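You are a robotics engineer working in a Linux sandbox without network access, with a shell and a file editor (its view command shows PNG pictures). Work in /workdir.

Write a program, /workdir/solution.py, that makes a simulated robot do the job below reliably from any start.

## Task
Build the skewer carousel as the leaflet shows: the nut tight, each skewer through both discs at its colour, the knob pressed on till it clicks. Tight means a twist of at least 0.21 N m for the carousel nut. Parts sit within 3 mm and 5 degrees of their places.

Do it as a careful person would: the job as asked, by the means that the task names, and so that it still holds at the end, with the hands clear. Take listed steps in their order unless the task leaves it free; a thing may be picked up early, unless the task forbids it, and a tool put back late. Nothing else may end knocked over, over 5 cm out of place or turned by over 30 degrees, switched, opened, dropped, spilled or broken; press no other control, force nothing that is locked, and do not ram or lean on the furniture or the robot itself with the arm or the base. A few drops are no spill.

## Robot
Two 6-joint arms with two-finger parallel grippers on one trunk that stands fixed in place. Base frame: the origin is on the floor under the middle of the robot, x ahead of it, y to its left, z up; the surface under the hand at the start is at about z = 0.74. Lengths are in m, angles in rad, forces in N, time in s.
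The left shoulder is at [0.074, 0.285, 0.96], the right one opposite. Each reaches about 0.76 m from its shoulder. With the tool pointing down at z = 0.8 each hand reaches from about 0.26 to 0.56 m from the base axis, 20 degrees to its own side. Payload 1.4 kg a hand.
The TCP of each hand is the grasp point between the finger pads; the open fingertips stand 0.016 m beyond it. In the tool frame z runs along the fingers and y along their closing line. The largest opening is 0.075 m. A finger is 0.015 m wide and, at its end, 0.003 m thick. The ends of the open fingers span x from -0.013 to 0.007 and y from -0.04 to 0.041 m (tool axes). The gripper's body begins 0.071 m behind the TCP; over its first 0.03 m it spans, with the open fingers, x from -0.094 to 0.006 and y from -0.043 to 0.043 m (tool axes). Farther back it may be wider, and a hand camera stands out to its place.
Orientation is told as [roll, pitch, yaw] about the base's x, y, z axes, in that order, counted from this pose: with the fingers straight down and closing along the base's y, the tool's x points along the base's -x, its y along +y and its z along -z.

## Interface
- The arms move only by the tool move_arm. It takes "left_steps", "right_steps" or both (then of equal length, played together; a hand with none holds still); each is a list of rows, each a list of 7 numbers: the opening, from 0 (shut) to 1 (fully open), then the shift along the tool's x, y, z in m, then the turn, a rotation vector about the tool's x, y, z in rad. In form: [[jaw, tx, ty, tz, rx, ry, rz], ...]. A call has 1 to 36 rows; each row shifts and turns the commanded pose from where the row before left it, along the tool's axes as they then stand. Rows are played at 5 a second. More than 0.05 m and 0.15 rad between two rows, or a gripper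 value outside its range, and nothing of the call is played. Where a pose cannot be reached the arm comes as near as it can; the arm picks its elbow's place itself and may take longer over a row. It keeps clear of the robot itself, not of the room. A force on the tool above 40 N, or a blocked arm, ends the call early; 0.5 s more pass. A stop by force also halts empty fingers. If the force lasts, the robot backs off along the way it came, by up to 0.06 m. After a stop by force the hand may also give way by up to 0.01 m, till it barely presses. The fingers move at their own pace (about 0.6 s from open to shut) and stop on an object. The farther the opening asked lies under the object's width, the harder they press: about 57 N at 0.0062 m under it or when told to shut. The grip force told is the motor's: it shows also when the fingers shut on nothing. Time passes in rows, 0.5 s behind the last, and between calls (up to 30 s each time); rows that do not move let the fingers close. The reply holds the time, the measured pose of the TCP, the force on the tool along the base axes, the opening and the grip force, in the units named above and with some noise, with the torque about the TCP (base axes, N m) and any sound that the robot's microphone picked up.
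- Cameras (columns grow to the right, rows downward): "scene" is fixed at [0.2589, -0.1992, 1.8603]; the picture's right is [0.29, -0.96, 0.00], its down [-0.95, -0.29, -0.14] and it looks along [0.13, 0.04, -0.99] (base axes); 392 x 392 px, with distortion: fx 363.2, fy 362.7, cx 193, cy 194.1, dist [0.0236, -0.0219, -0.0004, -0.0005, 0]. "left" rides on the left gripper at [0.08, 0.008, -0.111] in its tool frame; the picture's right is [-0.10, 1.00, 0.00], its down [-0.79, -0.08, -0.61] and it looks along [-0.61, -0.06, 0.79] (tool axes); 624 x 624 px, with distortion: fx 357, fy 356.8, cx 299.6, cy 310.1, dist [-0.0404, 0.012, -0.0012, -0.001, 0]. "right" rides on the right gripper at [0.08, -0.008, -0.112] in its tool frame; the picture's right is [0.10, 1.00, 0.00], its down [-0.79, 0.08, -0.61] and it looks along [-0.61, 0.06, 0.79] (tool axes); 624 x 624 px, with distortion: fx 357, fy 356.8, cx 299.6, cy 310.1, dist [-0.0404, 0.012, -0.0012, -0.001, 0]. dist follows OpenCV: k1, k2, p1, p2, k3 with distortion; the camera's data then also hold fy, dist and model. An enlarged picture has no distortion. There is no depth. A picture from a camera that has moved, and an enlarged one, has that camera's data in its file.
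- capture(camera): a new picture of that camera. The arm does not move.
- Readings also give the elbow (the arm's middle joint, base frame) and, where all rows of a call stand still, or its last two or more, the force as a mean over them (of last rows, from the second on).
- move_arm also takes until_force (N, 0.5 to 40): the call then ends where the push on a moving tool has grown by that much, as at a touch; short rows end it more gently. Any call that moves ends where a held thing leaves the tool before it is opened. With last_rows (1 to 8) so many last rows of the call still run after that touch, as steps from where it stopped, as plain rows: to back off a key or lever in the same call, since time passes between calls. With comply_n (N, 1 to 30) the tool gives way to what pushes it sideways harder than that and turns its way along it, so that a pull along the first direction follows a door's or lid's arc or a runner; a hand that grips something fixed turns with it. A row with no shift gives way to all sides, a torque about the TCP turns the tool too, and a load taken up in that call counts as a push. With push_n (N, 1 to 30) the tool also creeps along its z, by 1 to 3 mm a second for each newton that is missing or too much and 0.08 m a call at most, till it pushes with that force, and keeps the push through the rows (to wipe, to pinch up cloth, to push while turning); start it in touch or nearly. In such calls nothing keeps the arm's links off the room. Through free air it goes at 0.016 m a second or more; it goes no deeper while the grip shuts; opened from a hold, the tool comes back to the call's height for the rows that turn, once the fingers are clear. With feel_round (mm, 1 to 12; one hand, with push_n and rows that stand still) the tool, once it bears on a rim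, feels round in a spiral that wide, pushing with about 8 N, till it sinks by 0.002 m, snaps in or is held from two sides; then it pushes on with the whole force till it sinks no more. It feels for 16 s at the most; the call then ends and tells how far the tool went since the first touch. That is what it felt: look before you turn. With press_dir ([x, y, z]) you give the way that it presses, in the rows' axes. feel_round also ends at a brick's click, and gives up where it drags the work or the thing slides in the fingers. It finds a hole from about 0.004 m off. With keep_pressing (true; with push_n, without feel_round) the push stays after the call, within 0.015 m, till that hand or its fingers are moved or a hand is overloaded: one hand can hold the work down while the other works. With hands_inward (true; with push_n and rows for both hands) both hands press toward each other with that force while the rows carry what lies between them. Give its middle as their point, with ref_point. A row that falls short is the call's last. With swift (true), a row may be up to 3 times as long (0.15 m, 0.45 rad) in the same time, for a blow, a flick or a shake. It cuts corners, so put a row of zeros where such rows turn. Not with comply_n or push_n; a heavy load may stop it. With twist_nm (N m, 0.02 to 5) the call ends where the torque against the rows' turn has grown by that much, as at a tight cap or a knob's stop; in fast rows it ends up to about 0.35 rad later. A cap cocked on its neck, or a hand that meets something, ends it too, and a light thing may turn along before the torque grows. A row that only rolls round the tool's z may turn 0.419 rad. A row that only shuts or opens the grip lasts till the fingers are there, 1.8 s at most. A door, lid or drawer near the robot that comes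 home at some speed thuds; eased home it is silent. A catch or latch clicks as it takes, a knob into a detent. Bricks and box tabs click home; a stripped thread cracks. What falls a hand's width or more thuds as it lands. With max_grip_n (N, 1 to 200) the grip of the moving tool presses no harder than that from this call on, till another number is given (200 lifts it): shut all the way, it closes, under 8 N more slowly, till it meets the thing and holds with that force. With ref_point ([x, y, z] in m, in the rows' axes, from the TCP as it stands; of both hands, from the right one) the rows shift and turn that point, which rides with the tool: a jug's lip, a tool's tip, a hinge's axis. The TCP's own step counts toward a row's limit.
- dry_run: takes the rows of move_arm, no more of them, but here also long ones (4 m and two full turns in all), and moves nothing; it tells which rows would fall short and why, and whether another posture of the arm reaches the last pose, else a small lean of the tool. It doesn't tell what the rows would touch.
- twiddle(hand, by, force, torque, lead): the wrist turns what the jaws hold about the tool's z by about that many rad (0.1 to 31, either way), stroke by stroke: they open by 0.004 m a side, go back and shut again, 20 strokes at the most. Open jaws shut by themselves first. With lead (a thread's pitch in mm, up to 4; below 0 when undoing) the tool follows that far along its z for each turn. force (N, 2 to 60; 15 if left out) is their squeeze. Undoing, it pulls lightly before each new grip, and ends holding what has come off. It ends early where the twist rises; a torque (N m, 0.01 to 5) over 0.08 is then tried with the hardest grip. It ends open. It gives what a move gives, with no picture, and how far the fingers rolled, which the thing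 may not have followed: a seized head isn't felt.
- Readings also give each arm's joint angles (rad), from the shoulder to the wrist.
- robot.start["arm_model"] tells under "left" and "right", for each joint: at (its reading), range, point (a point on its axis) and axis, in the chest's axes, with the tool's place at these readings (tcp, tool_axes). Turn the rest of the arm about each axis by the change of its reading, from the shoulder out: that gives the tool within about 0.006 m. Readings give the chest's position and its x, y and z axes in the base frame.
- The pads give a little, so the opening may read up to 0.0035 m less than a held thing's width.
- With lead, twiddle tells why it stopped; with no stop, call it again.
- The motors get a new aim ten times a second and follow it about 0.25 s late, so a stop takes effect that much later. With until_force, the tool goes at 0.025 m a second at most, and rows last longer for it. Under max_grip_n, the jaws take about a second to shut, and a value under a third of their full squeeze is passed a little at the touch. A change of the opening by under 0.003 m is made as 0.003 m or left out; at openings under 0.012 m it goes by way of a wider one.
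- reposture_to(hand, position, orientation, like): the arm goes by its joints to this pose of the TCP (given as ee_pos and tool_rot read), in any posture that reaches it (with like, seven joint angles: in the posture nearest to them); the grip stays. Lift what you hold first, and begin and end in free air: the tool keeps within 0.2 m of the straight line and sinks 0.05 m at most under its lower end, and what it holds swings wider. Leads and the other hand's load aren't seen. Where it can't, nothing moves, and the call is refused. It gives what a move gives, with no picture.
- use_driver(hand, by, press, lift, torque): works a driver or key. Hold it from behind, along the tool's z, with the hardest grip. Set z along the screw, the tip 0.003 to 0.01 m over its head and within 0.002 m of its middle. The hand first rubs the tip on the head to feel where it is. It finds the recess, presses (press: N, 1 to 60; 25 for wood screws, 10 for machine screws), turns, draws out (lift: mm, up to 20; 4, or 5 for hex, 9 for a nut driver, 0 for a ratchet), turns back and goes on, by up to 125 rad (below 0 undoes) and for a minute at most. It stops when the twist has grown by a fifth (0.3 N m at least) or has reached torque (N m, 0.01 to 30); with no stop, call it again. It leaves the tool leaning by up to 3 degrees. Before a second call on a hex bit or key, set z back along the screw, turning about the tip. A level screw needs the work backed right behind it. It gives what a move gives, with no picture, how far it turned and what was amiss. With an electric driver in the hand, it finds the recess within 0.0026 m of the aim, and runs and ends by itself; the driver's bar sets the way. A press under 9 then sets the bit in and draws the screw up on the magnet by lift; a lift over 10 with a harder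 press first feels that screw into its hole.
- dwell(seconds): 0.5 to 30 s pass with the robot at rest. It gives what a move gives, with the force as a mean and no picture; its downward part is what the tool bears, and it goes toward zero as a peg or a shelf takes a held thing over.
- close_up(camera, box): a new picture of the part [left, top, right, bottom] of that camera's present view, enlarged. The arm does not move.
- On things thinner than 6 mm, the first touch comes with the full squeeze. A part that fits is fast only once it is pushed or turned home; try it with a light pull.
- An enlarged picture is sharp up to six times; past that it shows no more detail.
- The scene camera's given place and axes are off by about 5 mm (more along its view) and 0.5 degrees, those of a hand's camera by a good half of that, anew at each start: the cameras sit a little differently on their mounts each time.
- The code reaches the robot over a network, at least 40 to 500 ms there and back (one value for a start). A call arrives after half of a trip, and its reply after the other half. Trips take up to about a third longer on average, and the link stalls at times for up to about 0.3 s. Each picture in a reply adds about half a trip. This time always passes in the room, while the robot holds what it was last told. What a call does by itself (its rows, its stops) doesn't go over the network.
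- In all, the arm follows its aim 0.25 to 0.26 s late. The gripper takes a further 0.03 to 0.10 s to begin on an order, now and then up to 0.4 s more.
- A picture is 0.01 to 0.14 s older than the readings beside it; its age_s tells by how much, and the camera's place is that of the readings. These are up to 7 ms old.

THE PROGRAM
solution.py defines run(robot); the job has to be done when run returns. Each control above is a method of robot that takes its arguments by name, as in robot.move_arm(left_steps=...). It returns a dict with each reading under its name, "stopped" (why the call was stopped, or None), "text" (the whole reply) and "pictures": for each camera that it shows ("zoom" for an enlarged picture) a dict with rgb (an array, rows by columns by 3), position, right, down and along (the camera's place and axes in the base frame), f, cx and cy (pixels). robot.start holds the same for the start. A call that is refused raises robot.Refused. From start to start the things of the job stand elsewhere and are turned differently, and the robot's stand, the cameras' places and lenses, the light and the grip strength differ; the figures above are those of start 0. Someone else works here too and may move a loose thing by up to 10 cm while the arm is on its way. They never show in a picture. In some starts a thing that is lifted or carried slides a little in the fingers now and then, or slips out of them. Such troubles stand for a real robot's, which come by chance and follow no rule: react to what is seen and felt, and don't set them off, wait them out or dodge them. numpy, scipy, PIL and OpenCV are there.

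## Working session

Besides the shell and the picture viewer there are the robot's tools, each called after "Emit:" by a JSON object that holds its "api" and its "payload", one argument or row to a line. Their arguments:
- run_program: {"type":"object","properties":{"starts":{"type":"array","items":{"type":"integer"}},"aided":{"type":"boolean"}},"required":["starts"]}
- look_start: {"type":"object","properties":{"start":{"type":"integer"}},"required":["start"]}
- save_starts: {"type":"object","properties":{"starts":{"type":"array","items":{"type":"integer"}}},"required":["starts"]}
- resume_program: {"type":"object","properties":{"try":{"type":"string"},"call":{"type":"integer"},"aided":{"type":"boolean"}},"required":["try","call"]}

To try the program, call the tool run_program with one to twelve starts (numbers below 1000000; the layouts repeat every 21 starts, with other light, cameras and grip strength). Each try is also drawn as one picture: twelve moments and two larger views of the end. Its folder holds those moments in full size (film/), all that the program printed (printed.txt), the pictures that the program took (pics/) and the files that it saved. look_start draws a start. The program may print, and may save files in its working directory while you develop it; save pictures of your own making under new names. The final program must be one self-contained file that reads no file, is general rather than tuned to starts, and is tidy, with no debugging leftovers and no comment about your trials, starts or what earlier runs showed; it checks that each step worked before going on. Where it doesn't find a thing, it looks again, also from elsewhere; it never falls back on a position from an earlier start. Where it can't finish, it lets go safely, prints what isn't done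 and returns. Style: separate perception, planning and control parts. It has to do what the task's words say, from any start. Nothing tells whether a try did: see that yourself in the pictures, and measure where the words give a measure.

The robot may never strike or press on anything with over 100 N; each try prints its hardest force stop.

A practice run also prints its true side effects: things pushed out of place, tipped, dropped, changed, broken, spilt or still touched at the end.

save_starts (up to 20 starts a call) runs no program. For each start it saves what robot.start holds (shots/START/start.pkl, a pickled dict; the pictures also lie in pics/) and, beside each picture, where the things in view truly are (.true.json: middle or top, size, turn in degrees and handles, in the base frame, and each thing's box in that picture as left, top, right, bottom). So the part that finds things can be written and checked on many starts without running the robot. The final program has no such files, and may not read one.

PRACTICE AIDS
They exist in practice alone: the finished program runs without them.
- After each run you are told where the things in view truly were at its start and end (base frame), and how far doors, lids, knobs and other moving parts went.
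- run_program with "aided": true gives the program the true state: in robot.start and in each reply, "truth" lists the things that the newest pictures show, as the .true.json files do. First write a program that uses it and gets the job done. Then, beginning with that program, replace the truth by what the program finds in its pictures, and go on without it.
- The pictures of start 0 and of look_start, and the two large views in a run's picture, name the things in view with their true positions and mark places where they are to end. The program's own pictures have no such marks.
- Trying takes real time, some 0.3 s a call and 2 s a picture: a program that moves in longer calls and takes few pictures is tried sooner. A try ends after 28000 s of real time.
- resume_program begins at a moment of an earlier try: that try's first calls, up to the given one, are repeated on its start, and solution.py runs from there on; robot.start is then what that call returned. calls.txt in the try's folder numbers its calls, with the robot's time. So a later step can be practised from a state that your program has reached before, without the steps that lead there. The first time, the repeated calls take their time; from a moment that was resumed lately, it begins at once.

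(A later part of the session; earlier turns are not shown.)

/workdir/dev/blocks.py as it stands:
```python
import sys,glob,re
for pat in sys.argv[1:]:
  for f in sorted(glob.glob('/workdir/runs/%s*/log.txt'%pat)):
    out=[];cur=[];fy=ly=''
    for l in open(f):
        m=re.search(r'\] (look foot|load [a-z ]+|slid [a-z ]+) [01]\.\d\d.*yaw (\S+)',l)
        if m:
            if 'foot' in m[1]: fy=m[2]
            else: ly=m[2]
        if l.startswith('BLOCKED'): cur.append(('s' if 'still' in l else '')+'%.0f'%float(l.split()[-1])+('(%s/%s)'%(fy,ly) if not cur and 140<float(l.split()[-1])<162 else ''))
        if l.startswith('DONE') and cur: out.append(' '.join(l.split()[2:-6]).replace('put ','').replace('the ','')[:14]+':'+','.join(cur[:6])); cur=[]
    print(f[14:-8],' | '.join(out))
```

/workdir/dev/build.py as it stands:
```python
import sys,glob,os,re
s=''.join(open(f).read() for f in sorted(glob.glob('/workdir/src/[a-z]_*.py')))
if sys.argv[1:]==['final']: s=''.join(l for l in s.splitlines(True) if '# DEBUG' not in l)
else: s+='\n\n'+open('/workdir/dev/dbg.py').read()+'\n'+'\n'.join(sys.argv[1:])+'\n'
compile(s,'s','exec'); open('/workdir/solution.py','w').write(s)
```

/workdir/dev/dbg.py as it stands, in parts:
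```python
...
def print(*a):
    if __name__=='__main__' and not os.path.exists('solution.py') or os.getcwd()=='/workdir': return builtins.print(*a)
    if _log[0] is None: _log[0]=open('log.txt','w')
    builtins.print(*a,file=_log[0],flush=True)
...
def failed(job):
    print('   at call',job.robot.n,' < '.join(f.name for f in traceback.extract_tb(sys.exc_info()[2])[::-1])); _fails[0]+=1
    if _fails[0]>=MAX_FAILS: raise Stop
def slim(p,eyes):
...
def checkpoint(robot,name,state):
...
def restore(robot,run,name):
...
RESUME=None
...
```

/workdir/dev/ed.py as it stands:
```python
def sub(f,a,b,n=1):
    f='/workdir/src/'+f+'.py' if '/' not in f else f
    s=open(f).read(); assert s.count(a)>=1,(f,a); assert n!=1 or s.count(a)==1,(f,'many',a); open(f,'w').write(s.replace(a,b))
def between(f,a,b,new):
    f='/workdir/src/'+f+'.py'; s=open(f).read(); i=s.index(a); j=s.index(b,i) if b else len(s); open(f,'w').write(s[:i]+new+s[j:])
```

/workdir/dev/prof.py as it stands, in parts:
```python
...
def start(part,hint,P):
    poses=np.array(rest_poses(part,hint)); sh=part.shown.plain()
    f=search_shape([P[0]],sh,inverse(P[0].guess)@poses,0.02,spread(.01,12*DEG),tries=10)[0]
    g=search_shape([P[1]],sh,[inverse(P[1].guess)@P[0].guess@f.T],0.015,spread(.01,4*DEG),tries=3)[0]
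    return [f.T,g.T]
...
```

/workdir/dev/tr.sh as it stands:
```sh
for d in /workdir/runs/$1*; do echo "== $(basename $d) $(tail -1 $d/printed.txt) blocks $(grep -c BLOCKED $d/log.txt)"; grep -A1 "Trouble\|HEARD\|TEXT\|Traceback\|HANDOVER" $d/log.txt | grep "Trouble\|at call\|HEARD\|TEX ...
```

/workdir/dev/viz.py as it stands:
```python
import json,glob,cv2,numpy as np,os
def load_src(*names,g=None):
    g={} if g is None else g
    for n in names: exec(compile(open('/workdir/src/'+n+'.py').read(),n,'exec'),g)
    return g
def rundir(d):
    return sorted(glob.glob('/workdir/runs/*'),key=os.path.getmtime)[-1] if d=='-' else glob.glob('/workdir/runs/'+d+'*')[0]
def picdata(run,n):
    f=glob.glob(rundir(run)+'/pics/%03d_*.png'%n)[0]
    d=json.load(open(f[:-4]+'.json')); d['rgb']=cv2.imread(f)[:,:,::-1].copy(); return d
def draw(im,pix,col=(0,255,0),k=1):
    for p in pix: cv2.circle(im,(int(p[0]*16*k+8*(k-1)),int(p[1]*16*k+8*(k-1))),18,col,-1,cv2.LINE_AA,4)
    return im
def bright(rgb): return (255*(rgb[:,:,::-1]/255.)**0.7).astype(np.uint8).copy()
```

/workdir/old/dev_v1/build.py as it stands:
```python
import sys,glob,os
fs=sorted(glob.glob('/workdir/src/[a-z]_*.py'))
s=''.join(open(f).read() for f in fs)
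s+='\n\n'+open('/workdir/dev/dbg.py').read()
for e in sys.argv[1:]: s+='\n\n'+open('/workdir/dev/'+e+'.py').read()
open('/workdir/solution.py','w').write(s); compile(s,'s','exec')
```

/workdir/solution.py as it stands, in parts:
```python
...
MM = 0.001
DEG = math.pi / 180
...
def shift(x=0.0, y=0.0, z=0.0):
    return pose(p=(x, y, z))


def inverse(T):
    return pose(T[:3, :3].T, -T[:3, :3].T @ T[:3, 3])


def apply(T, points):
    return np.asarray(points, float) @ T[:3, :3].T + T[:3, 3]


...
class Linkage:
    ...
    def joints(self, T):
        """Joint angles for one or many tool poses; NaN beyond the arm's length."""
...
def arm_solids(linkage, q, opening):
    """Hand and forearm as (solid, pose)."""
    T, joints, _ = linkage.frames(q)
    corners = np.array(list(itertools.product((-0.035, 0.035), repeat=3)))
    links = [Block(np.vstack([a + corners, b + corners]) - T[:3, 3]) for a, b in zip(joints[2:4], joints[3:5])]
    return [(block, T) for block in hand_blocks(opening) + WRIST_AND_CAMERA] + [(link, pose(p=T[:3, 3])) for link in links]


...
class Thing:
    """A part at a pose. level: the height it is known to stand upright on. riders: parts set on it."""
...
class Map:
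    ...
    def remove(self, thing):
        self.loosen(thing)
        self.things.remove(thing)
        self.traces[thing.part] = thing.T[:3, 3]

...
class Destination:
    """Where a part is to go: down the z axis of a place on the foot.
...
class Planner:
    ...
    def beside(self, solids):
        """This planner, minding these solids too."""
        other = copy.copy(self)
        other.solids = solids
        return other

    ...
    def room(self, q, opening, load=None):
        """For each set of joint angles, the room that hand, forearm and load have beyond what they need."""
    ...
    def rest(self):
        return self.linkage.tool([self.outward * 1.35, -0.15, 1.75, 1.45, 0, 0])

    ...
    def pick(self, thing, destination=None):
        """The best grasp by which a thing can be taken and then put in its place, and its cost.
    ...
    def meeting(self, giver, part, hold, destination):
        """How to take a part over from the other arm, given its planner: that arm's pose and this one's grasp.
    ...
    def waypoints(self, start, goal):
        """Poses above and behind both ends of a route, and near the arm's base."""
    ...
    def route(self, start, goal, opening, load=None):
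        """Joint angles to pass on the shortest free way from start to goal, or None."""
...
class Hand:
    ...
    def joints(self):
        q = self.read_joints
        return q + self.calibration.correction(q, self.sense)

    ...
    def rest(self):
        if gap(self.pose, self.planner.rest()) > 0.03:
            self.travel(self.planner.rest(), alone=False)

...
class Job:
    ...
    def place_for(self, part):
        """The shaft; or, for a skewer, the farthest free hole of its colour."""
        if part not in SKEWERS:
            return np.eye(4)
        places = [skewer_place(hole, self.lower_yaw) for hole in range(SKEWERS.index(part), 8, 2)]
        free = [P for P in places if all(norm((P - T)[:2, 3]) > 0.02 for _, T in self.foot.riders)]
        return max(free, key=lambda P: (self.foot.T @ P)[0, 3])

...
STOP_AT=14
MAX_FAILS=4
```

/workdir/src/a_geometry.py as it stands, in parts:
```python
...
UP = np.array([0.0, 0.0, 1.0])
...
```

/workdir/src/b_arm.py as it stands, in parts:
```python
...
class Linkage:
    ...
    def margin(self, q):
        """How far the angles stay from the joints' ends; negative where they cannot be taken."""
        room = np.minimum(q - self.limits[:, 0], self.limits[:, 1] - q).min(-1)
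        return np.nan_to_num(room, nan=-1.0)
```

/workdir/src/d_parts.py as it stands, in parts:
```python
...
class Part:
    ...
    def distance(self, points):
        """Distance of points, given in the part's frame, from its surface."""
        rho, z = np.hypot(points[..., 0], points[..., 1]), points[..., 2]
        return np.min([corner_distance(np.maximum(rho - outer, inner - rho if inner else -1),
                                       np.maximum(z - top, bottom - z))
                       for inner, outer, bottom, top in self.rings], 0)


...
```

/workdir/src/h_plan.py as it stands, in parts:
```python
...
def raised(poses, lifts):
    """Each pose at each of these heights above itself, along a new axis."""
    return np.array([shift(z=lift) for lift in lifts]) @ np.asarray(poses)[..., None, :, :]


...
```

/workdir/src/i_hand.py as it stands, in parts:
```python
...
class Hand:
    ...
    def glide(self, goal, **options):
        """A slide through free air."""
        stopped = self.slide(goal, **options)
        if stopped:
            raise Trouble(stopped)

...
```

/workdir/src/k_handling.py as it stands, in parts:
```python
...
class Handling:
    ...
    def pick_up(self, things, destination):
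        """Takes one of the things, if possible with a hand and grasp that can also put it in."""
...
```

View /workdir/runs/054_start48/film.png

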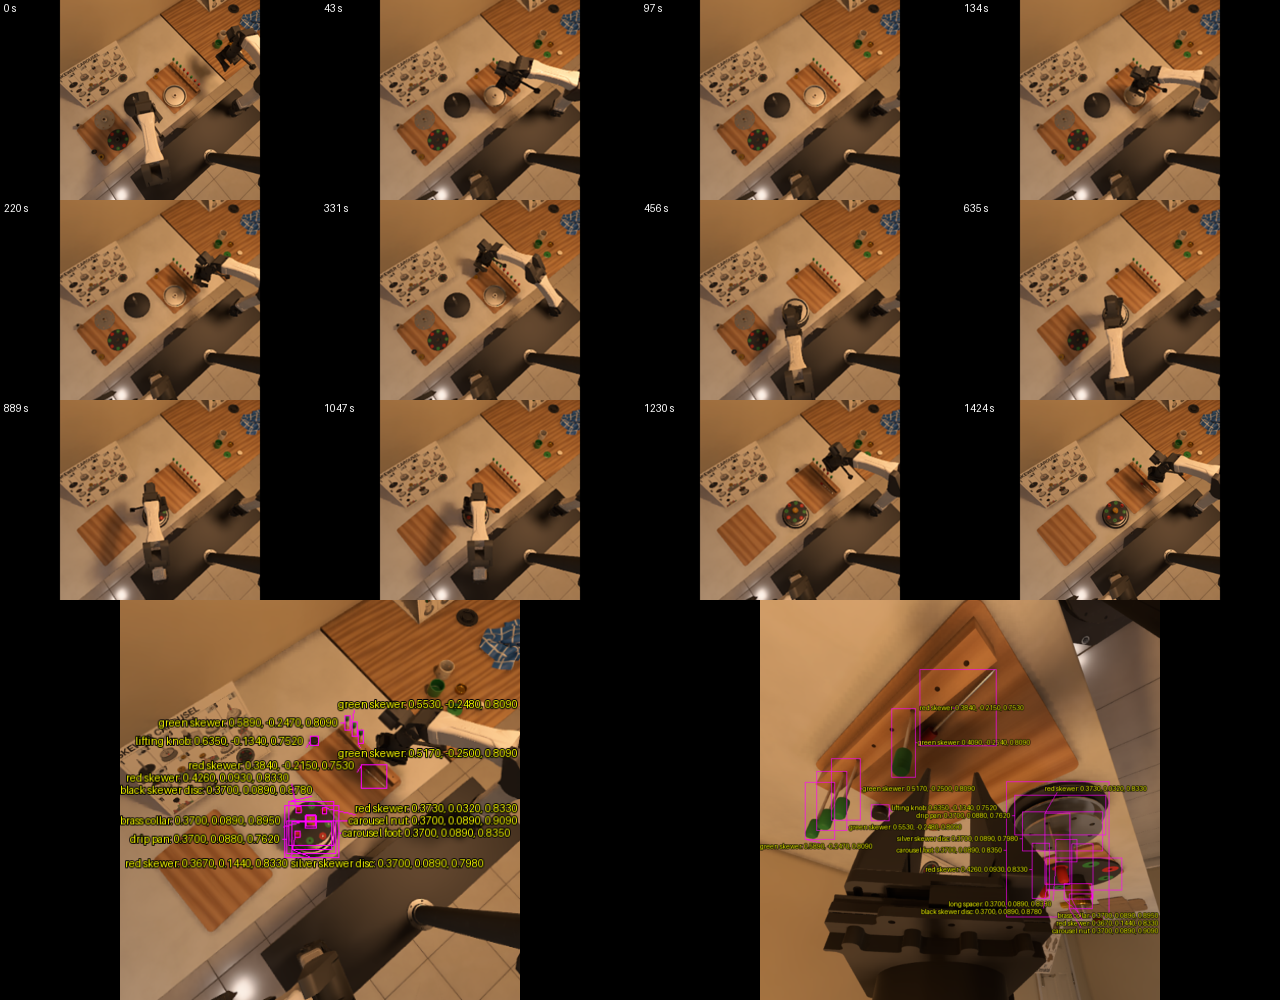

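```bash
cd /workdir; cat > dev/x_multi.py <<'E'
_run0=run
def run(robot):
    global RESUME,STOP_AT
    t=robot.start['clock']; k=min(BY_CLOCK,key=lambda c:abs(c-t)); RESUME=BY_CLOCK[k]; STOP_AT=RESUME[1]+STEPS_ON
    _run0(robot)
STEPS_ON=1
E
python3 dev/build.py "exec(open('/workdir/dev/x_multi.py').read())" "BY_CLOCK={1543:('053_start42',17),1299:('053_start54',13),1393:('053_start55',12)}" "MAX_FAILS=4"
```

```text
(no output)
```

Emit:
{"api": "resume_program", "payload": {
  "try": "053_start42",
  "call": 902,
  "aided": true
}}

```text
start 42: the program ran to its end; ended at 1701 s after 95 calls; force stops 0; side effects: none; picture: runs/055_start42/film.png
truly, at the start (base frame, m): carousel foot middle [0.462, -0.052, 0.835], turned -88.0 degrees; drip pan middle [0.411, -0.295, 0.758], turned 16.0 degrees; short spacer middle [0.496, 0.338, 0.756], turned -105.0 degrees; silver skewer disc middle [0.563, 0.169, 0.758], turned -86.0 degrees; long spacer middle [0.619, 0.296, 0.778], turned -16.0 degrees; black skewer disc middle [0.393, 0.171, 0.758], turned 16.0 degrees; brass collar middle [0.315, 0.294, 0.755], turned 178.0 degrees; red skewer middle [0.338, -0.435, 0.809], turned -87.0 degrees; green skewer middle [0.41, -0.432, 0.809], turned -87.0 degrees; red skewer middle [0.374, -0.434, 0.809], turned -87.0 degrees; green skewer middle [0.518, -0.427, 0.809], turned -87.0 degrees; red skewer middle [0.446, -0.43, 0.809], turned -87.0 degrees; green skewer middle [0.554, -0.425, 0.809], turned -87.0 degrees; red skewer middle [0.482, -0.428, 0.809], turned -87.0 degrees; green skewer middle [0.59, -0.423, 0.809], turned -87.0 degrees; carousel nut middle [0.55, -0.273, 0.755], turned 122.0 degrees
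truly, at the end (base frame, m): carousel foot middle [0.372, -0.032, 0.835], turned -85.0 degrees; drip pan middle [0.372, -0.032, 0.762], turned 5.0 degrees; short spacer middle [0.372, -0.032, 0.78], turned -175.0 degrees; silver skewer disc middle [0.372, -0.032, 0.798], turned -85.0 degrees; black skewer disc middle [0.372, -0.032, 0.878], turned 4.0 degrees; brass collar middle [0.372, -0.032, 0.895], turned -176.0 degrees; red skewer middle [0.376, -0.089, 0.833], turned -23.0 degrees; green skewer middle [0.41, 0.01, 0.833], turned -25.0 degrees; red skewer middle [0.316, -0.037, 0.833], turned -24.0 degrees; green skewer middle [0.414, -0.069, 0.833], turned -40.0 degrees; red skewer middle [0.367, 0.024, 0.833], turned -39.0 degrees; green skewer middle [0.331, 0.004, 0.833], turned -151.0 degrees; red skewer middle [0.427, -0.028, 0.833], turned -40.0 degrees; green skewer middle [0.335, -0.075, 0.833], turned -28.0 degrees; carousel nut middle [0.372, -0.032, 0.909], turned 128.0 degrees; lifting knob middle [0.673, -0.352, 0.752], turned 127.0 degrees
steps done 18 fails 0 calls 997 real 876 cpu 19 MB 320
```

Emit:
{"api": "resume_program", "payload": {
  "try": "053_start55",
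  "call": 737,
  "aided": true
}}

```text
start 55: the program ran to its end; ended at 1600 s after 104 calls; force stops 0; side effects: carousel skewer2 on the floor; carousel skewer4 is still touched; picture: runs/056_start55/film.png
truly, at the start (base frame, m): carousel foot middle [0.494, -0.009, 0.835], turned -91.0 degrees; drip pan middle [0.369, -0.25, 0.758], turned -110.0 degrees; short spacer middle [0.465, 0.395, 0.753], turned 114.0 degrees; silver skewer disc middle [0.54, 0.207, 0.758], turned -86.0 degrees; long spacer middle [0.59, 0.375, 0.778], turned -21.0 degrees; black skewer disc middle [0.375, 0.195, 0.758], turned -86.0 degrees; brass collar middle [0.306, 0.299, 0.755], turned -37.0 degrees; red skewer middle [0.334, -0.385, 0.809], turned -88.0 degrees; green skewer middle [0.406, -0.382, 0.809], turned -88.0 degrees; red skewer middle [0.37, -0.383, 0.809], turned -88.0 degrees; green skewer middle [0.514, -0.379, 0.809], turned -88.0 degrees; red skewer middle [0.442, -0.381, 0.809], turned -88.0 degrees; green skewer middle [0.55, -0.378, 0.809], turned -88.0 degrees; red skewer middle [0.478, -0.38, 0.809], turned -88.0 degrees; green skewer middle [0.586, -0.376, 0.809], turned -88.0 degrees; carousel nut middle [0.638, -0.179, 0.747], turned -7.0 degrees
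truly, at the end (base frame, m): carousel foot middle [0.389, -0.006, 0.835], turned -93.0 degrees; drip pan middle [0.389, -0.006, 0.762], turned -93.0 degrees; short spacer middle [0.389, -0.006, 0.78], turned -3.0 degrees; silver skewer disc middle [0.389, -0.006, 0.798], turned -93.0 degrees; black skewer disc middle [0.389, -0.006, 0.878], turned -94.0 degrees; brass collar middle [0.389, -0.006, 0.895], turned -4.0 degrees; red skewer middle [0.393, 0.049, 0.833], turned -6.0 degrees; green skewer middle [0.404, -0.383, 0.809], turned -87.0 degrees; green skewer middle [0.514, -0.379, 0.809], turned -88.0 degrees; red skewer middle [0.418, -0.368, 0.812], turned -172.0 degrees; green skewer middle [0.55, -0.378, 0.809], turned -88.0 degrees; red skewer middle [0.445, -0.011, 0.833], turned -49.0 degrees; green skewer middle [0.586, -0.376, 0.809], turned -88.0 degrees; carousel nut middle [0.389, -0.006, 0.909], turned 34.0 degrees; lifting knob middle [0.57, -0.241, 0.76], turned 125.0 degrees; skewer board middle [0.456, -0.276, 0.761], turned -88.0 degrees
steps done 12 fails 4 calls 841 real 787 cpu 36 MB 400
```

```bash
cd /workdir; cut -c1-190 runs/055_start42/log.txt | grep -v "travel off" | head -70; echo; cut -c1-190 runs/056_start55/log.txt | grep -v "travel off" | head -90
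```

```text
  [1 c910 r] first green skewer 0.64 tilt 90.2 err [-14.7 -12.1  -2.4] yaw -9.9 true tilt 87
   pairs green skewer 90 0.64 0.74 | green skewer 88 0.63 0.76 | green skewer 71 0.58 0.48
   believe low 2 hue 1.00 apart 6.6 3.7
  [2 c912 r] found green skewer 0.65 tilt 90.2 err [-14.5 -12.3  -2.6] yaw -9.8 true tilt 87
  [3 c912 r] found green skewer 0.74 tilt 88.9 err [-12.2 -11.3  -5.6] yaw -6.0 true tilt 87
pick green skewer right HANDOVER LENIENT cost 0.8 lean 105 at [ 529.  -419.8  748.7] tilt 89
  [4 c914 r] look green skewer 0.64 tilt 89.2 err [-10.1 -11.   -0.3] yaw -5.9 true tilt 87 change [ 1.2 -4.3  2.7] [-0.5 -0.8 -0.3]
  [5 c916 r] look green skewer 0.63 tilt 89.7 err [-11.  -12.    1.2] yaw -5.9 true tilt 87 change [-1.4 -5.   0.5] [-1.   0.2 -0.2]
    c921 r sink off [ 0.  -0.2  1.7] rot 0.2 F [0.6 0.3 1.1] Mz 0.00 gap 29.5
    c922 r sink off [-0.8 -0.1 -1. ] rot 0.3 F [ 1.4 -0.2  1.2] Mz 0.00 gap 29.5
    c925 r shut off [-0.1 -0.2 -0.7] rot 0.1 F [ 4.7 -0.8  1. ] Mz -0.02 gap 13.7
   tip 0.00 at -7.0
  [6 c928 r] load green skewer 0.84 tilt 88.9 err [-10.  -10.5  -2.2] yaw 11.0 true tilt 87 change [0.4 0.6 1. ] [-0.   0.1 -0. ]
   tip 0.00 at -7.0
  [7 c932 r] load green skewer 0.89 tilt 15.6 err [-2.6 -6.3  3.2] yaw 37.3 true tilt 14 change [0.7 0.3 0.4] [-0.1 -0.3  0. ]
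  [8 c935 l] look green skewer 0.55 tilt 14.2 err [-2.3 -6.2  2.9] yaw 36.9 true tilt 14 change [ 0.   2.1 -1. ] [ 1.6  0.1 -0. ]
  [9 c937 l] look green skewer 0.58 tilt 14.3 err [-3.6 -4.5  1.4] yaw 36.9 true tilt 14 change [-2.4  1.8 -1.4] [0.2 0.6 0. ]
    c942 l sink off [-1.5 -0.4  1.9] rot 0.3 F [-2.5  2.6  0.9] Mz -0.01 gap 28.8
    c945 l shut off [0.3 0.2 0.4] rot 0.2 F [ 0.9 -1.3  1.6] Mz 0.00 gap 2.5
   tip 0.81 at -1.5
  [10 c952 l] load green skewer 0.88 tilt 14.6 err [-3.7 -4.5 -0.2] yaw 37.3 true tilt 14 change [ 2.9 -1.8 -1.1] [-1.6 -2.4  0. ]
   tip 0.79 at 2.0
  [11 c955 l] load green skewer 0.80 tilt 18.4 err [-2.9 -3.7 -0.1] yaw 36.4 true tilt 19 change [-0.6  0.6 -0.2] [ 0.8  0.9 -0. ]
  [12 c957 r] look green skewer 0.74 tilt 19.3 err [ 1.1 -1.9 -0.2] yaw 35.9 true tilt 19 change [ 2.1  5.3 -0.3] [ 1.5 -0.  -0.2]
  [13 c959 r] look green skewer 0.75 tilt 19.5 err [ 0.7 -2.7  0.8] yaw 35.9 true tilt 19 change [-0.3 -0.3  1.1] [ 0.3 -0.  -0. ]
    c961 r sink off [-0.5  0.6  1.6] rot 0.1 F [-0.3 -0.7 -1.2] Mz 0.03 gap 28.4
    c964 r shut off [-0.5  0.6 -1. ] rot 0.3 F [1.3 0.8 1.9] Mz 0.00 gap 13.7
   tip 0.71 at 0.0
  [14 c970 r] load green skewer 0.81 tilt 19.3 err [-0.6 -3.9  0.7] yaw 34.9 true tilt 19 change [-0.8 -2.3  0.5] [-1.4  0.5  0. ]
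  [15 c973 r] look foot 0.74 tilt 0.3 err [-3.1 -5.4  0.7] yaw -2.0 true tilt 0 change [1.3 0.8 0.7] [ 0.4 -0.1 -0. ]
   tip 0.63 at 0.0
  [16 c975 r] load green skewer 0.76 tilt 1.2 err [-1.4 -4.3  0.7] yaw -26.0 true tilt 1 change [-0.2 -0.2  0.2] [ 0.1 -0.1 -0. ]
    c976 r sink off [-1.9 -0.7 -3.8] rot 0.5 F [1.1 2.3 1.6] Mz -0.05 gap 13.7
    c980 r gate off [ 0.  -0.8 -1.4] rot 0.4 F [1.5 2.6 0.8] Mz -0.01 gap 13.7
  [17 c982 r] look foot 0.74 tilt 0.4 err [-3.1 -5.4  0.5] yaw -2.1 true tilt 0 change [1.  0.9 0.5] [ 0.3 -0.1 -0.1]
   tip 0.67 at -0.5
  [18 c984 r] load green skewer 0.77 tilt 0.8 err [-2.2 -4.5  0.5] yaw -25.9 true tilt 0 change [ 0.  -0.1  0.1] [-0.  -0.1 -0. ]
    c986 r gate off [-0.2 -0.4  0.3] rot 0.3 F [1.1 1.9 0. ] Mz -0.01 gap 13.7
    c987 r sink off [ 1.  -0.2  1.8] rot 0.2 F [0.9 0.4 0.6] Mz -0.02 gap 13.7
    c988 r sink off [-0.5  0.  -1.5] rot 0.2 F [3.4 3.3 1.7] Mz 0.00 gap 13.7
    c989 r sink off [0.2 1.1 2.7] rot 0.3 F [0.3 0.3 0. ] Mz 0.02 gap 13.7
    c990 r sink off [-0.5  0.4 -0.1] rot 0.1 F [ 0.2 -1.   0.9] Mz 0.01 gap 13.7
    c990 r gate off [-0.5  0.4 -0.1] rot 0.1 F [ 0.2 -1.   0.9] Mz 0.01 gap 13.7
    c991 r sink off [-0.2  0.4 -1.4] rot 0.2 F [-1.4 -0.3  1. ] Mz -0.01 gap 13.7
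    c992 r sink off [0.4 0.5 0.6] rot 0.3 F [0.1 1.8 0.6] Mz -0.03 gap 13.7
release at 33.0 planned 32.4 seat 32.4
  [19 c996 r] look foot 0.73 tilt 0.2 err [-3.7 -4.9  0.6] yaw -2.0 true tilt 0 change [-0.2  0.9  0.6] [-0.   0.1  0. ]
  [20 c997 r] rider green skewer 0.56 tilt 1.2 err [-4.1 -3.7  0.9] yaw -26.0 true tilt 0 change [-0.   0.2 -0.3] [0.1 0.6 0. ]
DONE 18 put green skewer 4 in call 997 t=1700 real 876
STOPPED

  [1 c745 r] first red skewer 0.66 tilt 122.2 err [ 1.6 -9.  -8.9] yaw -3.0 true tilt 122
   pairs red skewer 122 0.66 0.63 | red skewer 111 0.63 0.52 | red skewer 132 0.52 0.61
   believe low 1 hue 1.00 apart 11.0 2.7
  [2 c747 r] found red skewer 0.66 tilt 122.2 err [ 1.7 -9.  -9.1] yaw -2.9 true tilt 122
  [3 c747 r] found red skewer 0.64 tilt 124.9 err [-2.2 -7.6  0.3] yaw -5.6 true tilt 122
  [4 c749 r] first red skewer 0.08 tilt 2.0 err [-72.2  45.   19.7] yaw -4.9 true tilt 122
  [5 c751 r] first red skewer 0.11 tilt 2.7 err [-70.7  32.   18.6] yaw -2.6 true tilt 122
  [6 c753 r] first red skewer 0.05 tilt 3.1 err [-75.1  62.1  24.2] yaw -2.8 true tilt 122
  [7 c755 r] first red skewer 0.04 tilt 4.0 err [-79.7   8.9  16.5] yaw -5.3 true tilt 122
  [8 c774 l] first red skewer 0.08 tilt 0.3 err [ 15.6  -7.9 -25.3] yaw -43.2 true tilt 0
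  [9 c777 r] first red skewer 0.08 tilt 1.8 err [-40.5  47.9  26.1] yaw -3.4 true tilt 122
  [10 c780 l] first red skewer 0.15 tilt 0.7 err [ 16.9   2.9 -25.1] yaw 5.1 true tilt 0
  [11 c783 r] first red skewer 0.05 tilt 1.3 err [-50.1  89.9  25.6] yaw -4.3 true tilt 122
  [12 c791 r] first red skewer 0.09 tilt 0.8 err [-69.   26.5  21.3] yaw -2.9 true tilt 122
  [13 c793 r] first red skewer 0.12 tilt 0.6 err [-70.1  29.9  17.3] yaw -2.7 true tilt 122
  [14 c795 r] first red skewer 0.08 tilt 3.8 err [-63.5  55.5  15.1] yaw -3.7 true tilt 122
  [15 c797 r] first red skewer 0.05 tilt 2.3 err [-80.3   9.8  20. ] yaw -5.3 true tilt 122
pick red skewer right HANDOVER  cost 0.3 lean 125 at [ 392.2 -419.   818.7] tilt 124
  [16 c799 r] look red skewer 0.61 tilt 125.2 err [-0.1 -6.4  1.7] yaw -2.2 true tilt 122 change [ 0.1 -4.8 -1.1] [-1.3 -0.9  0.1]
  [17 c801 r] look red skewer 0.51 tilt 124.8 err [-0.5 -6.   1.1] yaw -2.1 true tilt 122 change [-0.6 -3.4 -0.5] [-1.1 -0.3  0.2]
    c803 r sink off [-0.2 -0.3  0.2] rot 0.4 F [-2.  -0.4  1.8] Mz -0.02 gap 29.5
    c804 r shut off [-0.1  0.   0.1] rot 0.2 F [-0.4 -1.   1.5] Mz 0.00 gap 13.4
   tip 0.29 at 4.0
  [18 c807 r] load red skewer 0.68 tilt 123.3 err [-0.4 -4.4  0.5] yaw -6.2 true tilt 122 change [-0.8  0.3  1.3] [ 0.8  0.1 -0. ]
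Trouble at "put red skewer 3 in": no free route
   at call 807 travel < hand_over < make_ready < install < attempt
Trouble at "put red skewer 3 in": no free route
   at call 810 travel < hand_over < make_ready < install < attempt
Trouble at "put red skewer 3 in": no free route
   at call 813 travel < hand_over < make_ready < install < attempt
   tip 0.27 at 4.0
  [19 c818 r] load red skewer 0.70 tilt 123.4 err [-0.9 -4.   0.1] yaw -6.2 true tilt 122 change [ 0.5 -0.3  0.2] [-0.2 -0.2 -0. ]
    c823 r sink off [-0.5  1.   1.5] rot 0.4 F [ 0.  -0.1  1.1] Mz 0.01 gap 13.4
    c824 r sink off [-0.9 -0.1 -0.5] rot 0.5 F [-1.7  1.2  3. ] Mz 0.01 gap 13.4
pick red skewer right HANDOVER  cost 0.3 lean 115 at [ 392.1 -418.5  818.5] tilt 124
  [20 c829 r] look red skewer 0.60 tilt 124.7 err [ 0.4 -5.2 -1.4] yaw -6.1 true tilt 122 change [ 2.1 -2.5  0.6] [-1.3 -0.1 -0.4]
  [21 c831 r] look red skewer 0.57 tilt 125.2 err [-0.3 -5.4  0.1] yaw -6.8 true tilt 122 change [-1.6 -0.9 -1.2] [-0.2  0.6  0.1]
    c836 r sink off [ 1.3 -0.1  2.5] rot 0.2 F [-1.2  0.7  1.6] Mz 0.00 gap 29.5
    c837 r sink off [ 0.2  0.3 -0.5] rot 0.2 F [1.9 0.8 2.3] Mz -0.05 gap 29.5
    c838 r shut off [-0.7  0.3 -0.2] rot 0.1 F [-0.2  0.7  1.4] Mz 0.01 gap 13.4
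   tip 0.00 at -7.0
  [22 c841 r] load red skewer 0.67 tilt 124.8 err [-0.6 -5.2  2.1] yaw -5.9 true tilt 122 change [ 0.  -0.9  0.1] [ 0.1 -0.5 -0. ]
Trouble at "put red skewer 3 in": no free route
   at call 841 travel < hand_over < make_ready < install < attempt
STOPPED
```

```bash
cd /workdir; python3 - <<'E'
s=open('dev/dbg.py').read()
s=s.replace("""    if _fails[0]>=MAX_FAILS: raise Stop""","""    g,v=job.scout.glances,job.scout.views; job.scout.glances=[]; job.scout.views=None
    checkpoint(job.robot,'fail%d'%_fails[0],job); job.scout.glances,job.scout.views=g,v
    if _fails[0]>=MAX_FAILS: raise Stop""")
open('dev/dbg.py','w').write(s)
E
python3 dev/build.py; cat > dev/t_r.py <<'E'
import sys,re; sys.path.insert(0,'/workdir')
from solution import *
job=restore(None,'053_start55',12); W=job.world
lab,sh,T,pics=pickle.load(open('runs/056_start55/dbg/016.pkl','rb'))
part=RED_SKEWER; th=Thing(part,pics[0]['guess']@T); W.things.append(th)
d=Destination(part,job.foot,job.place_for(part)); l,h=job.hands
g,c=h.planner.pick(th,None); W.things.remove(th); hold=inverse(g)
offer,g2=l.planner.meeting(h.planner,part,hold,None)
load=apply(hold,part.points); pl=h.planner.beside(arm_solids(l.linkage,l.linkage.joints(l.planner.rest()),0.03))
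qo=h.linkage.joints(offer); print('offer',offer[:3,3]/MM,qo/DEG,pl.room(qo[None],0.014,load)/MM)
for lift in (0.03,0.05,0.08,0.11):
    q=h.linkage.joints(shift(z=lift)@th.T@g); print(lift,q/DEG,pl.room(q[None],0.014,load)/MM,pl.room(q[None],0.014)/MM, pl.route(q,qo,0.014,load) is not None)
    wp=pl.waypoints(q,qo); print(pl.room(wp,0.014,load)/MM)
print([(t.part.name,t.T[:3,3]/MM) for t in W.things])
E
python3 dev/t_r.py
```

```text
offer [ 300.  -50. 1090.] [ 28.3 -32.  148.6 -26.5  31.7 -30. ] [110.3]
0.03 [  1.5  34.7 102.1  40.9  -1.3  65.3] [1.8] [22.3] False
[ -1.9  43.6  29.3  77.1  11.9  58.3 127.9 120.8 110.3 110.3  70.2  99.   71.4  26.   67.2  61.  116.2]
0.05 [  1.5  32.5 100.6  44.7  -1.3  65.3] [-2.4] [24.5] False
[ 11.9  56.   41.8  83.5  28.3  58.3 127.9 120.8 110.3 110.3  70.2  99.   71.4  26.   67.2  61.  116.2]
0.08 [ 1.5 29.6 97.6 50.5 -1.3 65.3] [6.4] [41.8] True
[ 36.6  79.5  52.6  99.9  49.1  58.3 127.9 120.8 110.3 110.3  70.2  99.   71.4  26.   67.2  61.  116.2]
0.11 [ 1.5 27.3 93.8 56.6 -1.3 65.3] [28.3] [46.5] True
[ 56.  104.6  59.3 121.5  71.8  58.3 127.9 120.8 110.3 110.3  70.2  99.   71.4  26.   67.2  61.  116.2]
[('foot', array([391.8, -10.8, 740. ])), ('green skewer', array([ 405. , -391.9,  746.7])), ('green skewer', array([ 584.9, -387.4,  745. ])), ('green skewer', array([ 549.2, -388.3,  745.7])), ('green skewer', array([ 513. , -389.5,  745.5])), ('knob', array([ 570.3, -249.2,  744. ]))]
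```

```bash
cd /workdir/dev; python3 - <<'E'
from ed import *
between('k_handling','''        """Raises the held part straight up''','''    def pick_up(''','''        """Raises the held part straight up until it is clear of what it stands in, on or close beside."""
        heights = np.arange(0, 0.21, 0.005)
        points = apply(hand.pose @ hand.hold, np.vstack([hand.load.points, (0, 0, 0)]))
        near = self.world.distance(points + heights[:, None, None] * UP).min(1) < 12 * MM
        near &= hand.linkage.margin(hand.linkage.joints(raised(hand.pose, heights + 5 * MM))) > 0
        hand.glide(shift(z=max(least, heights[near].max(initial=0) + 5 * MM)) @ hand.pose, step=0.008)

''')
E
cd ..; sed -n '/def lift/,/def pick_up/p' src/k_handling.py; python3 dev/build.py "MAX_FAILS=8"
```

```text
    def lift(self, hand, least=0.0):
        """Raises the held part straight up until it is clear of what it stands in, on or close beside."""
        heights = np.arange(0, 0.21, 0.005)
        points = apply(hand.pose @ hand.hold, np.vstack([hand.load.points, (0, 0, 0)]))
        near = self.world.distance(points + heights[:, None, None] * UP).min(1) < 12 * MM
        near &= hand.linkage.margin(hand.linkage.joints(raised(hand.pose, heights + 5 * MM))) > 0
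        hand.glide(shift(z=max(least, heights[near].max(initial=0) + 5 * MM)) @ hand.pose, step=0.008)

    def pick_up(self, things, destination):
```

Emit:
{"api": "run_program", "payload": {
  "starts": [35,37,38,39,40],
  "aided": true
}}

```text
start 35: the program ran to its end; ended at 1589 s after 1010 calls; force stops 0; side effects: none; picture: runs/057_start35/film.png
truly, at the start (base frame, m): carousel foot middle [0.502, 0.141, 0.835], turned 7.0 degrees; drip pan middle [0.389, -0.091, 0.758], turned -85.0 degrees; short spacer middle [0.296, 0.502, 0.753], turned 77.0 degrees; silver skewer disc middle [0.555, 0.363, 0.758], turned -162.0 degrees; long spacer middle [0.592, 0.495, 0.778], turned -105.0 degrees; black skewer disc middle [0.382, 0.354, 0.758], turned -90.0 degrees; brass collar middle [0.367, 0.542, 0.754], turned 33.0 degrees; red skewer middle [0.339, -0.243, 0.809], turned -85.0 degrees; green skewer middle [0.411, -0.237, 0.809], turned -85.0 degrees; red skewer middle [0.375, -0.24, 0.809], turned -85.0 degrees; green skewer middle [0.518, -0.227, 0.809], turned -85.0 degrees; red skewer middle [0.446, -0.233, 0.809], turned -85.0 degrees; green skewer middle [0.554, -0.224, 0.809], turned -85.0 degrees; red skewer middle [0.482, -0.23, 0.809], turned -85.0 degrees; green skewer middle [0.59, -0.22, 0.809], turned -85.0 degrees; carousel nut middle [0.572, -0.057, 0.755], turned 1.0 degrees
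truly, at the end (base frame, m): carousel foot middle [0.369, 0.112, 0.835], turned 4.0 degrees; drip pan middle [0.369, 0.112, 0.762], turned -84.0 degrees; short spacer middle [0.369, 0.111, 0.78], turned -86.0 degrees; silver skewer disc middle [0.369, 0.112, 0.798], turned -175.0 degrees; long spacer middle [0.369, 0.112, 0.838], turned -176.0 degrees; black skewer disc middle [0.369, 0.112, 0.878], turned -177.0 degrees; brass collar middle [0.369, 0.112, 0.895], turned -86.0 degrees; red skewer middle [0.424, 0.115, 0.833], turned -21.0 degrees; green skewer middle [0.409, 0.074, 0.833], turned -72.0 degrees; red skewer middle [0.366, 0.169, 0.833], turned -52.0 degrees; green skewer middle [0.327, 0.149, 0.833], turned -38.0 degrees; red skewer middle [0.372, 0.055, 0.833], turned -38.0 degrees; green skewer middle [0.331, 0.069, 0.833], turned -39.0 degrees; red skewer middle [0.313, 0.108, 0.833], turned -37.0 degrees; green skewer middle [0.407, 0.153, 0.833], turned -36.0 degrees; carousel nut middle [0.369, 0.112, 0.909], turned -15.0 degrees
steps done 20 fails 0 calls 1010 real 1072 cpu 118 MB 549

start 37: the program ran to its end; ended at 1611 s after 946 calls; force stops 0; side effects: none; picture: runs/057_start37/film.png
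truly, at the start (base frame, m): carousel foot middle [0.489, 0.046, 0.835], turned -92.0 degrees; drip pan middle [0.39, -0.205, 0.758], turned 7.0 degrees; short spacer middle [0.364, 0.427, 0.756], turned 3.0 degrees; silver skewer disc middle [0.57, 0.261, 0.758], turned -91.0 degrees; long spacer middle [0.602, 0.378, 0.778], turned -67.0 degrees; black skewer disc middle [0.404, 0.264, 0.758], turned -91.0 degrees; brass collar middle [0.525, 0.453, 0.753], turned -3.0 degrees; red skewer middle [0.387, -0.344, 0.809], turned -87.0 degrees; green skewer middle [0.459, -0.34, 0.809], turned -87.0 degrees; red skewer middle [0.423, -0.342, 0.809], turned -87.0 degrees; green skewer middle [0.567, -0.334, 0.809], turned -87.0 degrees; red skewer middle [0.495, -0.338, 0.809], turned -87.0 degrees; green skewer middle [0.603, -0.332, 0.809], turned -87.0 degrees; red skewer middle [0.531, -0.336, 0.809], turned -87.0 degrees; green skewer middle [0.639, -0.33, 0.809], turned -87.0 degrees; carousel nut middle [0.693, -0.114, 0.747], turned 98.0 degrees
truly, at the end (base frame, m): carousel foot middle [0.383, 0.004, 0.835], turned -93.0 degrees; drip pan middle [0.382, 0.004, 0.762], turned -3.0 degrees; short spacer middle [0.382, 0.004, 0.78], turned -93.0 degrees; silver skewer disc middle [0.383, 0.004, 0.798], turned -93.0 degrees; long spacer middle [0.383, 0.004, 0.838], turned -93.0 degrees; black skewer disc middle [0.383, 0.004, 0.878], turned -94.0 degrees; brass collar middle [0.383, 0.004, 0.895], turned -94.0 degrees; red skewer middle [0.388, 0.06, 0.833], turned -30.0 degrees; green skewer middle [0.42, -0.039, 0.833], turned -46.0 degrees; red skewer middle [0.439, -0.001, 0.833], turned -46.0 degrees; green skewer middle [0.426, 0.04, 0.833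], turned -43.0 degrees; red skewer middle [0.38, -0.052, 0.833], turned -45.0 degrees; green skewer middle [0.347, 0.046, 0.833], turned -28.0 degrees; red skewer middle [0.328, 0.007, 0.833], turned -30.0 degrees; green skewer middle [0.341, -0.034, 0.833], turned -44.0 degrees; carousel nut middle [0.383, 0.004, 0.909], turned 74.0 degrees
steps done 20 fails 1 calls 946 real 1080 cpu 118 MB 538

start 38: the program ran to its end; ended at 1534 s after 995 calls; force stops 0; side effects: none; picture: runs/057_start38/film.png
truly, at the start (base frame, m): carousel foot middle [0.492, 0.147, 0.835], turned 180.0 degrees; drip pan middle [0.357, -0.097, 0.758], turned 83.0 degrees; short spacer middle [0.47, 0.533, 0.756], turned 42.0 degrees; silver skewer disc middle [0.561, 0.376, 0.758], turned -164.0 degrees; long spacer middle [0.582, 0.533, 0.778], turned -24.0 degrees; black skewer disc middle [0.376, 0.367, 0.758], turned -94.0 degrees; brass collar middle [0.402, 0.502, 0.755], turned -94.0 degrees; red skewer middle [0.358, -0.261, 0.809], turned -88.0 degrees; green skewer middle [0.43, -0.258, 0.809], turned -88.0 degrees; red skewer middle [0.394, -0.259, 0.809], turned -88.0 degrees; green skewer middle [0.538, -0.253, 0.809], turned -88.0 degrees; red skewer middle [0.466, -0.256, 0.809], turned -88.0 degrees; green skewer middle [0.574, -0.252, 0.809], turned -88.0 degrees; red skewer middle [0.502, -0.255, 0.809], turned -88.0 degrees; green skewer middle [0.61, -0.25, 0.809], turned -88.0 degrees; carousel nut middle [0.589, -0.047, 0.755], turned 66.0 degrees
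truly, at the end (base frame, m): carousel foot middle [0.353, 0.089, 0.835], turned 179.0 degrees; drip pan middle [0.353, 0.089, 0.762], turned 90.0 degrees; silver skewer disc middle [0.353, 0.089, 0.798], turned 179.0 degrees; long spacer middle [0.353, 0.089, 0.838], turned -92.0 degrees; black skewer disc middle [0.353, 0.089, 0.878], turned 178.0 degrees; brass collar middle [0.353, 0.089, 0.895], turned 178.0 degrees; red skewer middle [0.408, 0.087, 0.833], turned -28.0 degrees; green skewer middle [0.391, 0.047, 0.833], turned -44.0 degrees; red skewer middle [0.351, 0.032, 0.833], turned -44.0 degrees; green skewer middle [0.395, 0.126, 0.833], turned -59.0 degrees; red skewer middle [0.298, 0.09, 0.833], turned -29.0 degrees; green skewer middle [0.316, 0.129, 0.833], turned -28.0 degrees; red skewer middle [0.356, 0.144, 0.833], turned -43.0 degrees; green skewer middle [0.313, 0.05, 0.833], turned -44.0 degrees; carousel nut middle [0.353, 0.089, 0.909], turned 40.0 degrees; lifting knob middle [0.353, 0.089, 0.933], turned 68.0 degrees
steps done 20 fails 0 calls 995 real 1114 cpu 120 MB 510

start 39: the program ran to its end; ended at 1538 s after 896 calls; force stops 0; side effects: none; picture: runs/057_start39/film.png
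truly, at the start (base frame, m): carousel foot middle [0.484, 0.088, 0.835], turned -13.0 degrees; drip pan middle [0.399, -0.155, 0.758], turned -87.0 degrees; short spacer middle [0.393, 0.441, 0.756], turned -42.0 degrees; silver skewer disc middle [0.541, 0.358, 0.758], turned 71.0 degrees; long spacer middle [0.635, 0.5, 0.77], turned 8.0 degrees; black skewer disc middle [0.321, 0.323, 0.758], turned 173.0 degrees; brass collar middle [0.296, 0.501, 0.755], turned -129.0 degrees; red skewer middle [0.345, -0.306, 0.809], turned -87.0 degrees; green skewer middle [0.416, -0.302, 0.809], turned -87.0 degrees; red skewer middle [0.381, -0.304, 0.809], turned -87.0 degrees; green skewer middle [0.524, -0.295, 0.809], turned -87.0 degrees; red skewer middle [0.452, -0.299, 0.809], turned -87.0 degrees; green skewer middle [0.56, -0.293, 0.809], turned -87.0 degrees; red skewer middle [0.488, -0.297, 0.809], turned -87.0 degrees; green skewer middle [0.596, -0.291, 0.809], turned -87.0 degrees; carousel nut middle [0.612, -0.141, 0.755], turned -147.0 degrees
truly, at the end (base frame, m): carousel foot middle [0.37, 0.031, 0.835], turned -15.0 degrees; drip pan middle [0.37, 0.031, 0.762], turned -105.0 degrees; short spacer middle [0.37, 0.031, 0.78], turned -105.0 degrees; silver skewer disc middle [0.37, 0.031, 0.798], turned -15.0 degrees; long spacer middle [0.37, 0.031, 0.838], turned -15.0 degrees; black skewer disc middle [0.37, 0.031, 0.878], turned 75.0 degrees; brass collar middle [0.37, 0.031, 0.895], turned 165.0 degrees; red skewer middle [0.424, 0.015, 0.833], turned -42.0 degrees; green skewer middle [0.419, 0.058, 0.833], turned -42.0 degrees; red skewer middle [0.385, 0.086, 0.833], turned -41.0 degrees; green skewer middle [0.398, -0.018, 0.833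], turned -42.0 degrees; red skewer middle [0.316, 0.045, 0.833], turned -27.0 degrees; green skewer middle [0.323, 0.003, 0.833], turned -42.0 degrees; red skewer middle [0.356, -0.024, 0.833], turned -42.0 degrees; green skewer middle [0.343, 0.079, 0.833], turned -42.0 degrees; carousel nut middle [0.37, 0.031, 0.909], turned -142.0 degrees
steps done 20 fails 0 calls 896 real 1019 cpu 113 MB 524

start 40: the program ran to its end; ended at 1601 s after 912 calls; force stops 0; side effects: none; picture: runs/057_start40/film.png
truly, at the start (base frame, m): carousel foot middle [0.517, 0.051, 0.835], turned -91.0 degrees; drip pan middle [0.321, -0.158, 0.758], turned -1.0 degrees; short spacer middle [0.469, 0.432, 0.756], turned -69.0 degrees; silver skewer disc middle [0.526, 0.254, 0.758], turned -88.0 degrees; long spacer middle [0.553, 0.382, 0.778], turned -179.0 degrees; black skewer disc middle [0.36, 0.25, 0.758], turned -88.0 degrees; brass collar middle [0.347, 0.411, 0.755], turned -34.0 degrees; red skewer middle [0.334, -0.327, 0.809], turned -88.0 degrees; green skewer middle [0.405, -0.325, 0.809], turned -88.0 degrees; red skewer middle [0.369, -0.326, 0.809], turned -88.0 degrees; green skewer middle [0.513, -0.321, 0.809], turned -88.0 degrees; red skewer middle [0.441, -0.324, 0.809], turned -88.0 degrees; green skewer middle [0.549, -0.32, 0.809], turned -88.0 degrees; red skewer middle [0.477, -0.322, 0.809], turned -88.0 degrees; green skewer middle [0.585, -0.319, 0.809], turned -88.0 degrees; carousel nut middle [0.51, -0.15, 0.755], turned -112.0 degrees
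truly, at the end (base frame, m): carousel foot middle [0.382, 0.018, 0.835], turned -92.0 degrees; drip pan middle [0.382, 0.018, 0.762], turned -2.0 degrees; short spacer middle [0.382, 0.018, 0.78], turned -92.0 degrees; silver skewer disc middle [0.382, 0.018, 0.798], turned -92.0 degrees; long spacer middle [0.382, 0.018, 0.838], turned 87.0 degrees; black skewer disc middle [0.382, 0.018, 0.878], turned -93.0 degrees; brass collar middle [0.382, 0.018, 0.895], turned -93.0 degrees; red skewer middle [0.438, 0.016, 0.833], turned -62.0 degrees; red skewer middle [0.327, 0.022, 0.833], turned -32.0 degrees; green skewer middle [0.42, -0.024, 0.833], turned -47.0 degrees; red skewer middle [0.386, 0.075, 0.833], turned -32.0 degrees; green skewer middle [0.346, 0.06, 0.833], turned -31.0 degrees; red skewer middle [0.38, -0.038, 0.833], turned -46.0 degrees; green skewer middle [0.341, -0.019, 0.833], turned -32.0 degrees; carousel nut middle [0.382, 0.018, 0.909], turned -129.0 degrees; lifting knob middle [0.382, 0.018, 0.933], turned 153.0 degrees
steps done 20 fails 1 calls 912 real 1107 cpu 116 MB 523
```

```bash
cd /workdir; bash dev/tr.sh 057 200; python3 dev/blocks.py 057 | tail -40; grep -h "nut is tight\|built\|Not done" runs/057*/log.txt
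```

```text
== 057_start35 steps done 20 fails 0 calls 1010 real 1072 cpu 118 MB 549 blocks 7
   HEARD snap at call 1005 t=1578
== 057_start37 steps done 20 fails 1 calls 946 real 1080 cpu 118 MB 538 blocks 3
Trouble at "put the nut on": the nut is not where it was
   at call 386 sight < grip < pick_up < install < attempt
   HEARD snap at call 941 t=1599
== 057_start38 steps done 20 fails 0 calls 995 real 1114 cpu 120 MB 510 blocks 11
   HEARD snap at call 990 t=1522
== 057_start39 steps done 20 fails 0 calls 896 real 1019 cpu 113 MB 524 blocks 2
   HEARD snap at call 890 t=1525
== 057_start40 steps done 20 fails 1 calls 912 real 1107 cpu 116 MB 523 blocks 5
Trouble at "put the drip pan on": no free route
   at call 143 travel < grip < pick_up < install < attempt
   HEARD snap at call 906 t=1586
057_start35 nut:190,190,189 | red skewer 2:131 | green skewer 1:132 | green skewer 3:131 | green skewer 4:132
057_start37 drip pan:154(2.2/-0.7),154 | green skewer 4:131
057_start38 nut:189,190,190 | red skewer 2:132 | red skewer 4:131,132,131,132,132 | knob:190,190
057_start39 short spacer:153(2.6/1.2) | red skewer 1:130
057_start40 drip pan:188,188,188 | brass collar:154(-0.4/0.2) | nut:189
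The nut is tight: 0.32 N m.
The carousel is built.
The nut is tight: 0.35 N m.
The carousel is built.
The nut is tight: 0.31 N m.
The carousel is built.
The nut is tight: 0.38 N m.
The carousel is built.
The nut is tight: 0.36 N m.
The carousel is built.
```

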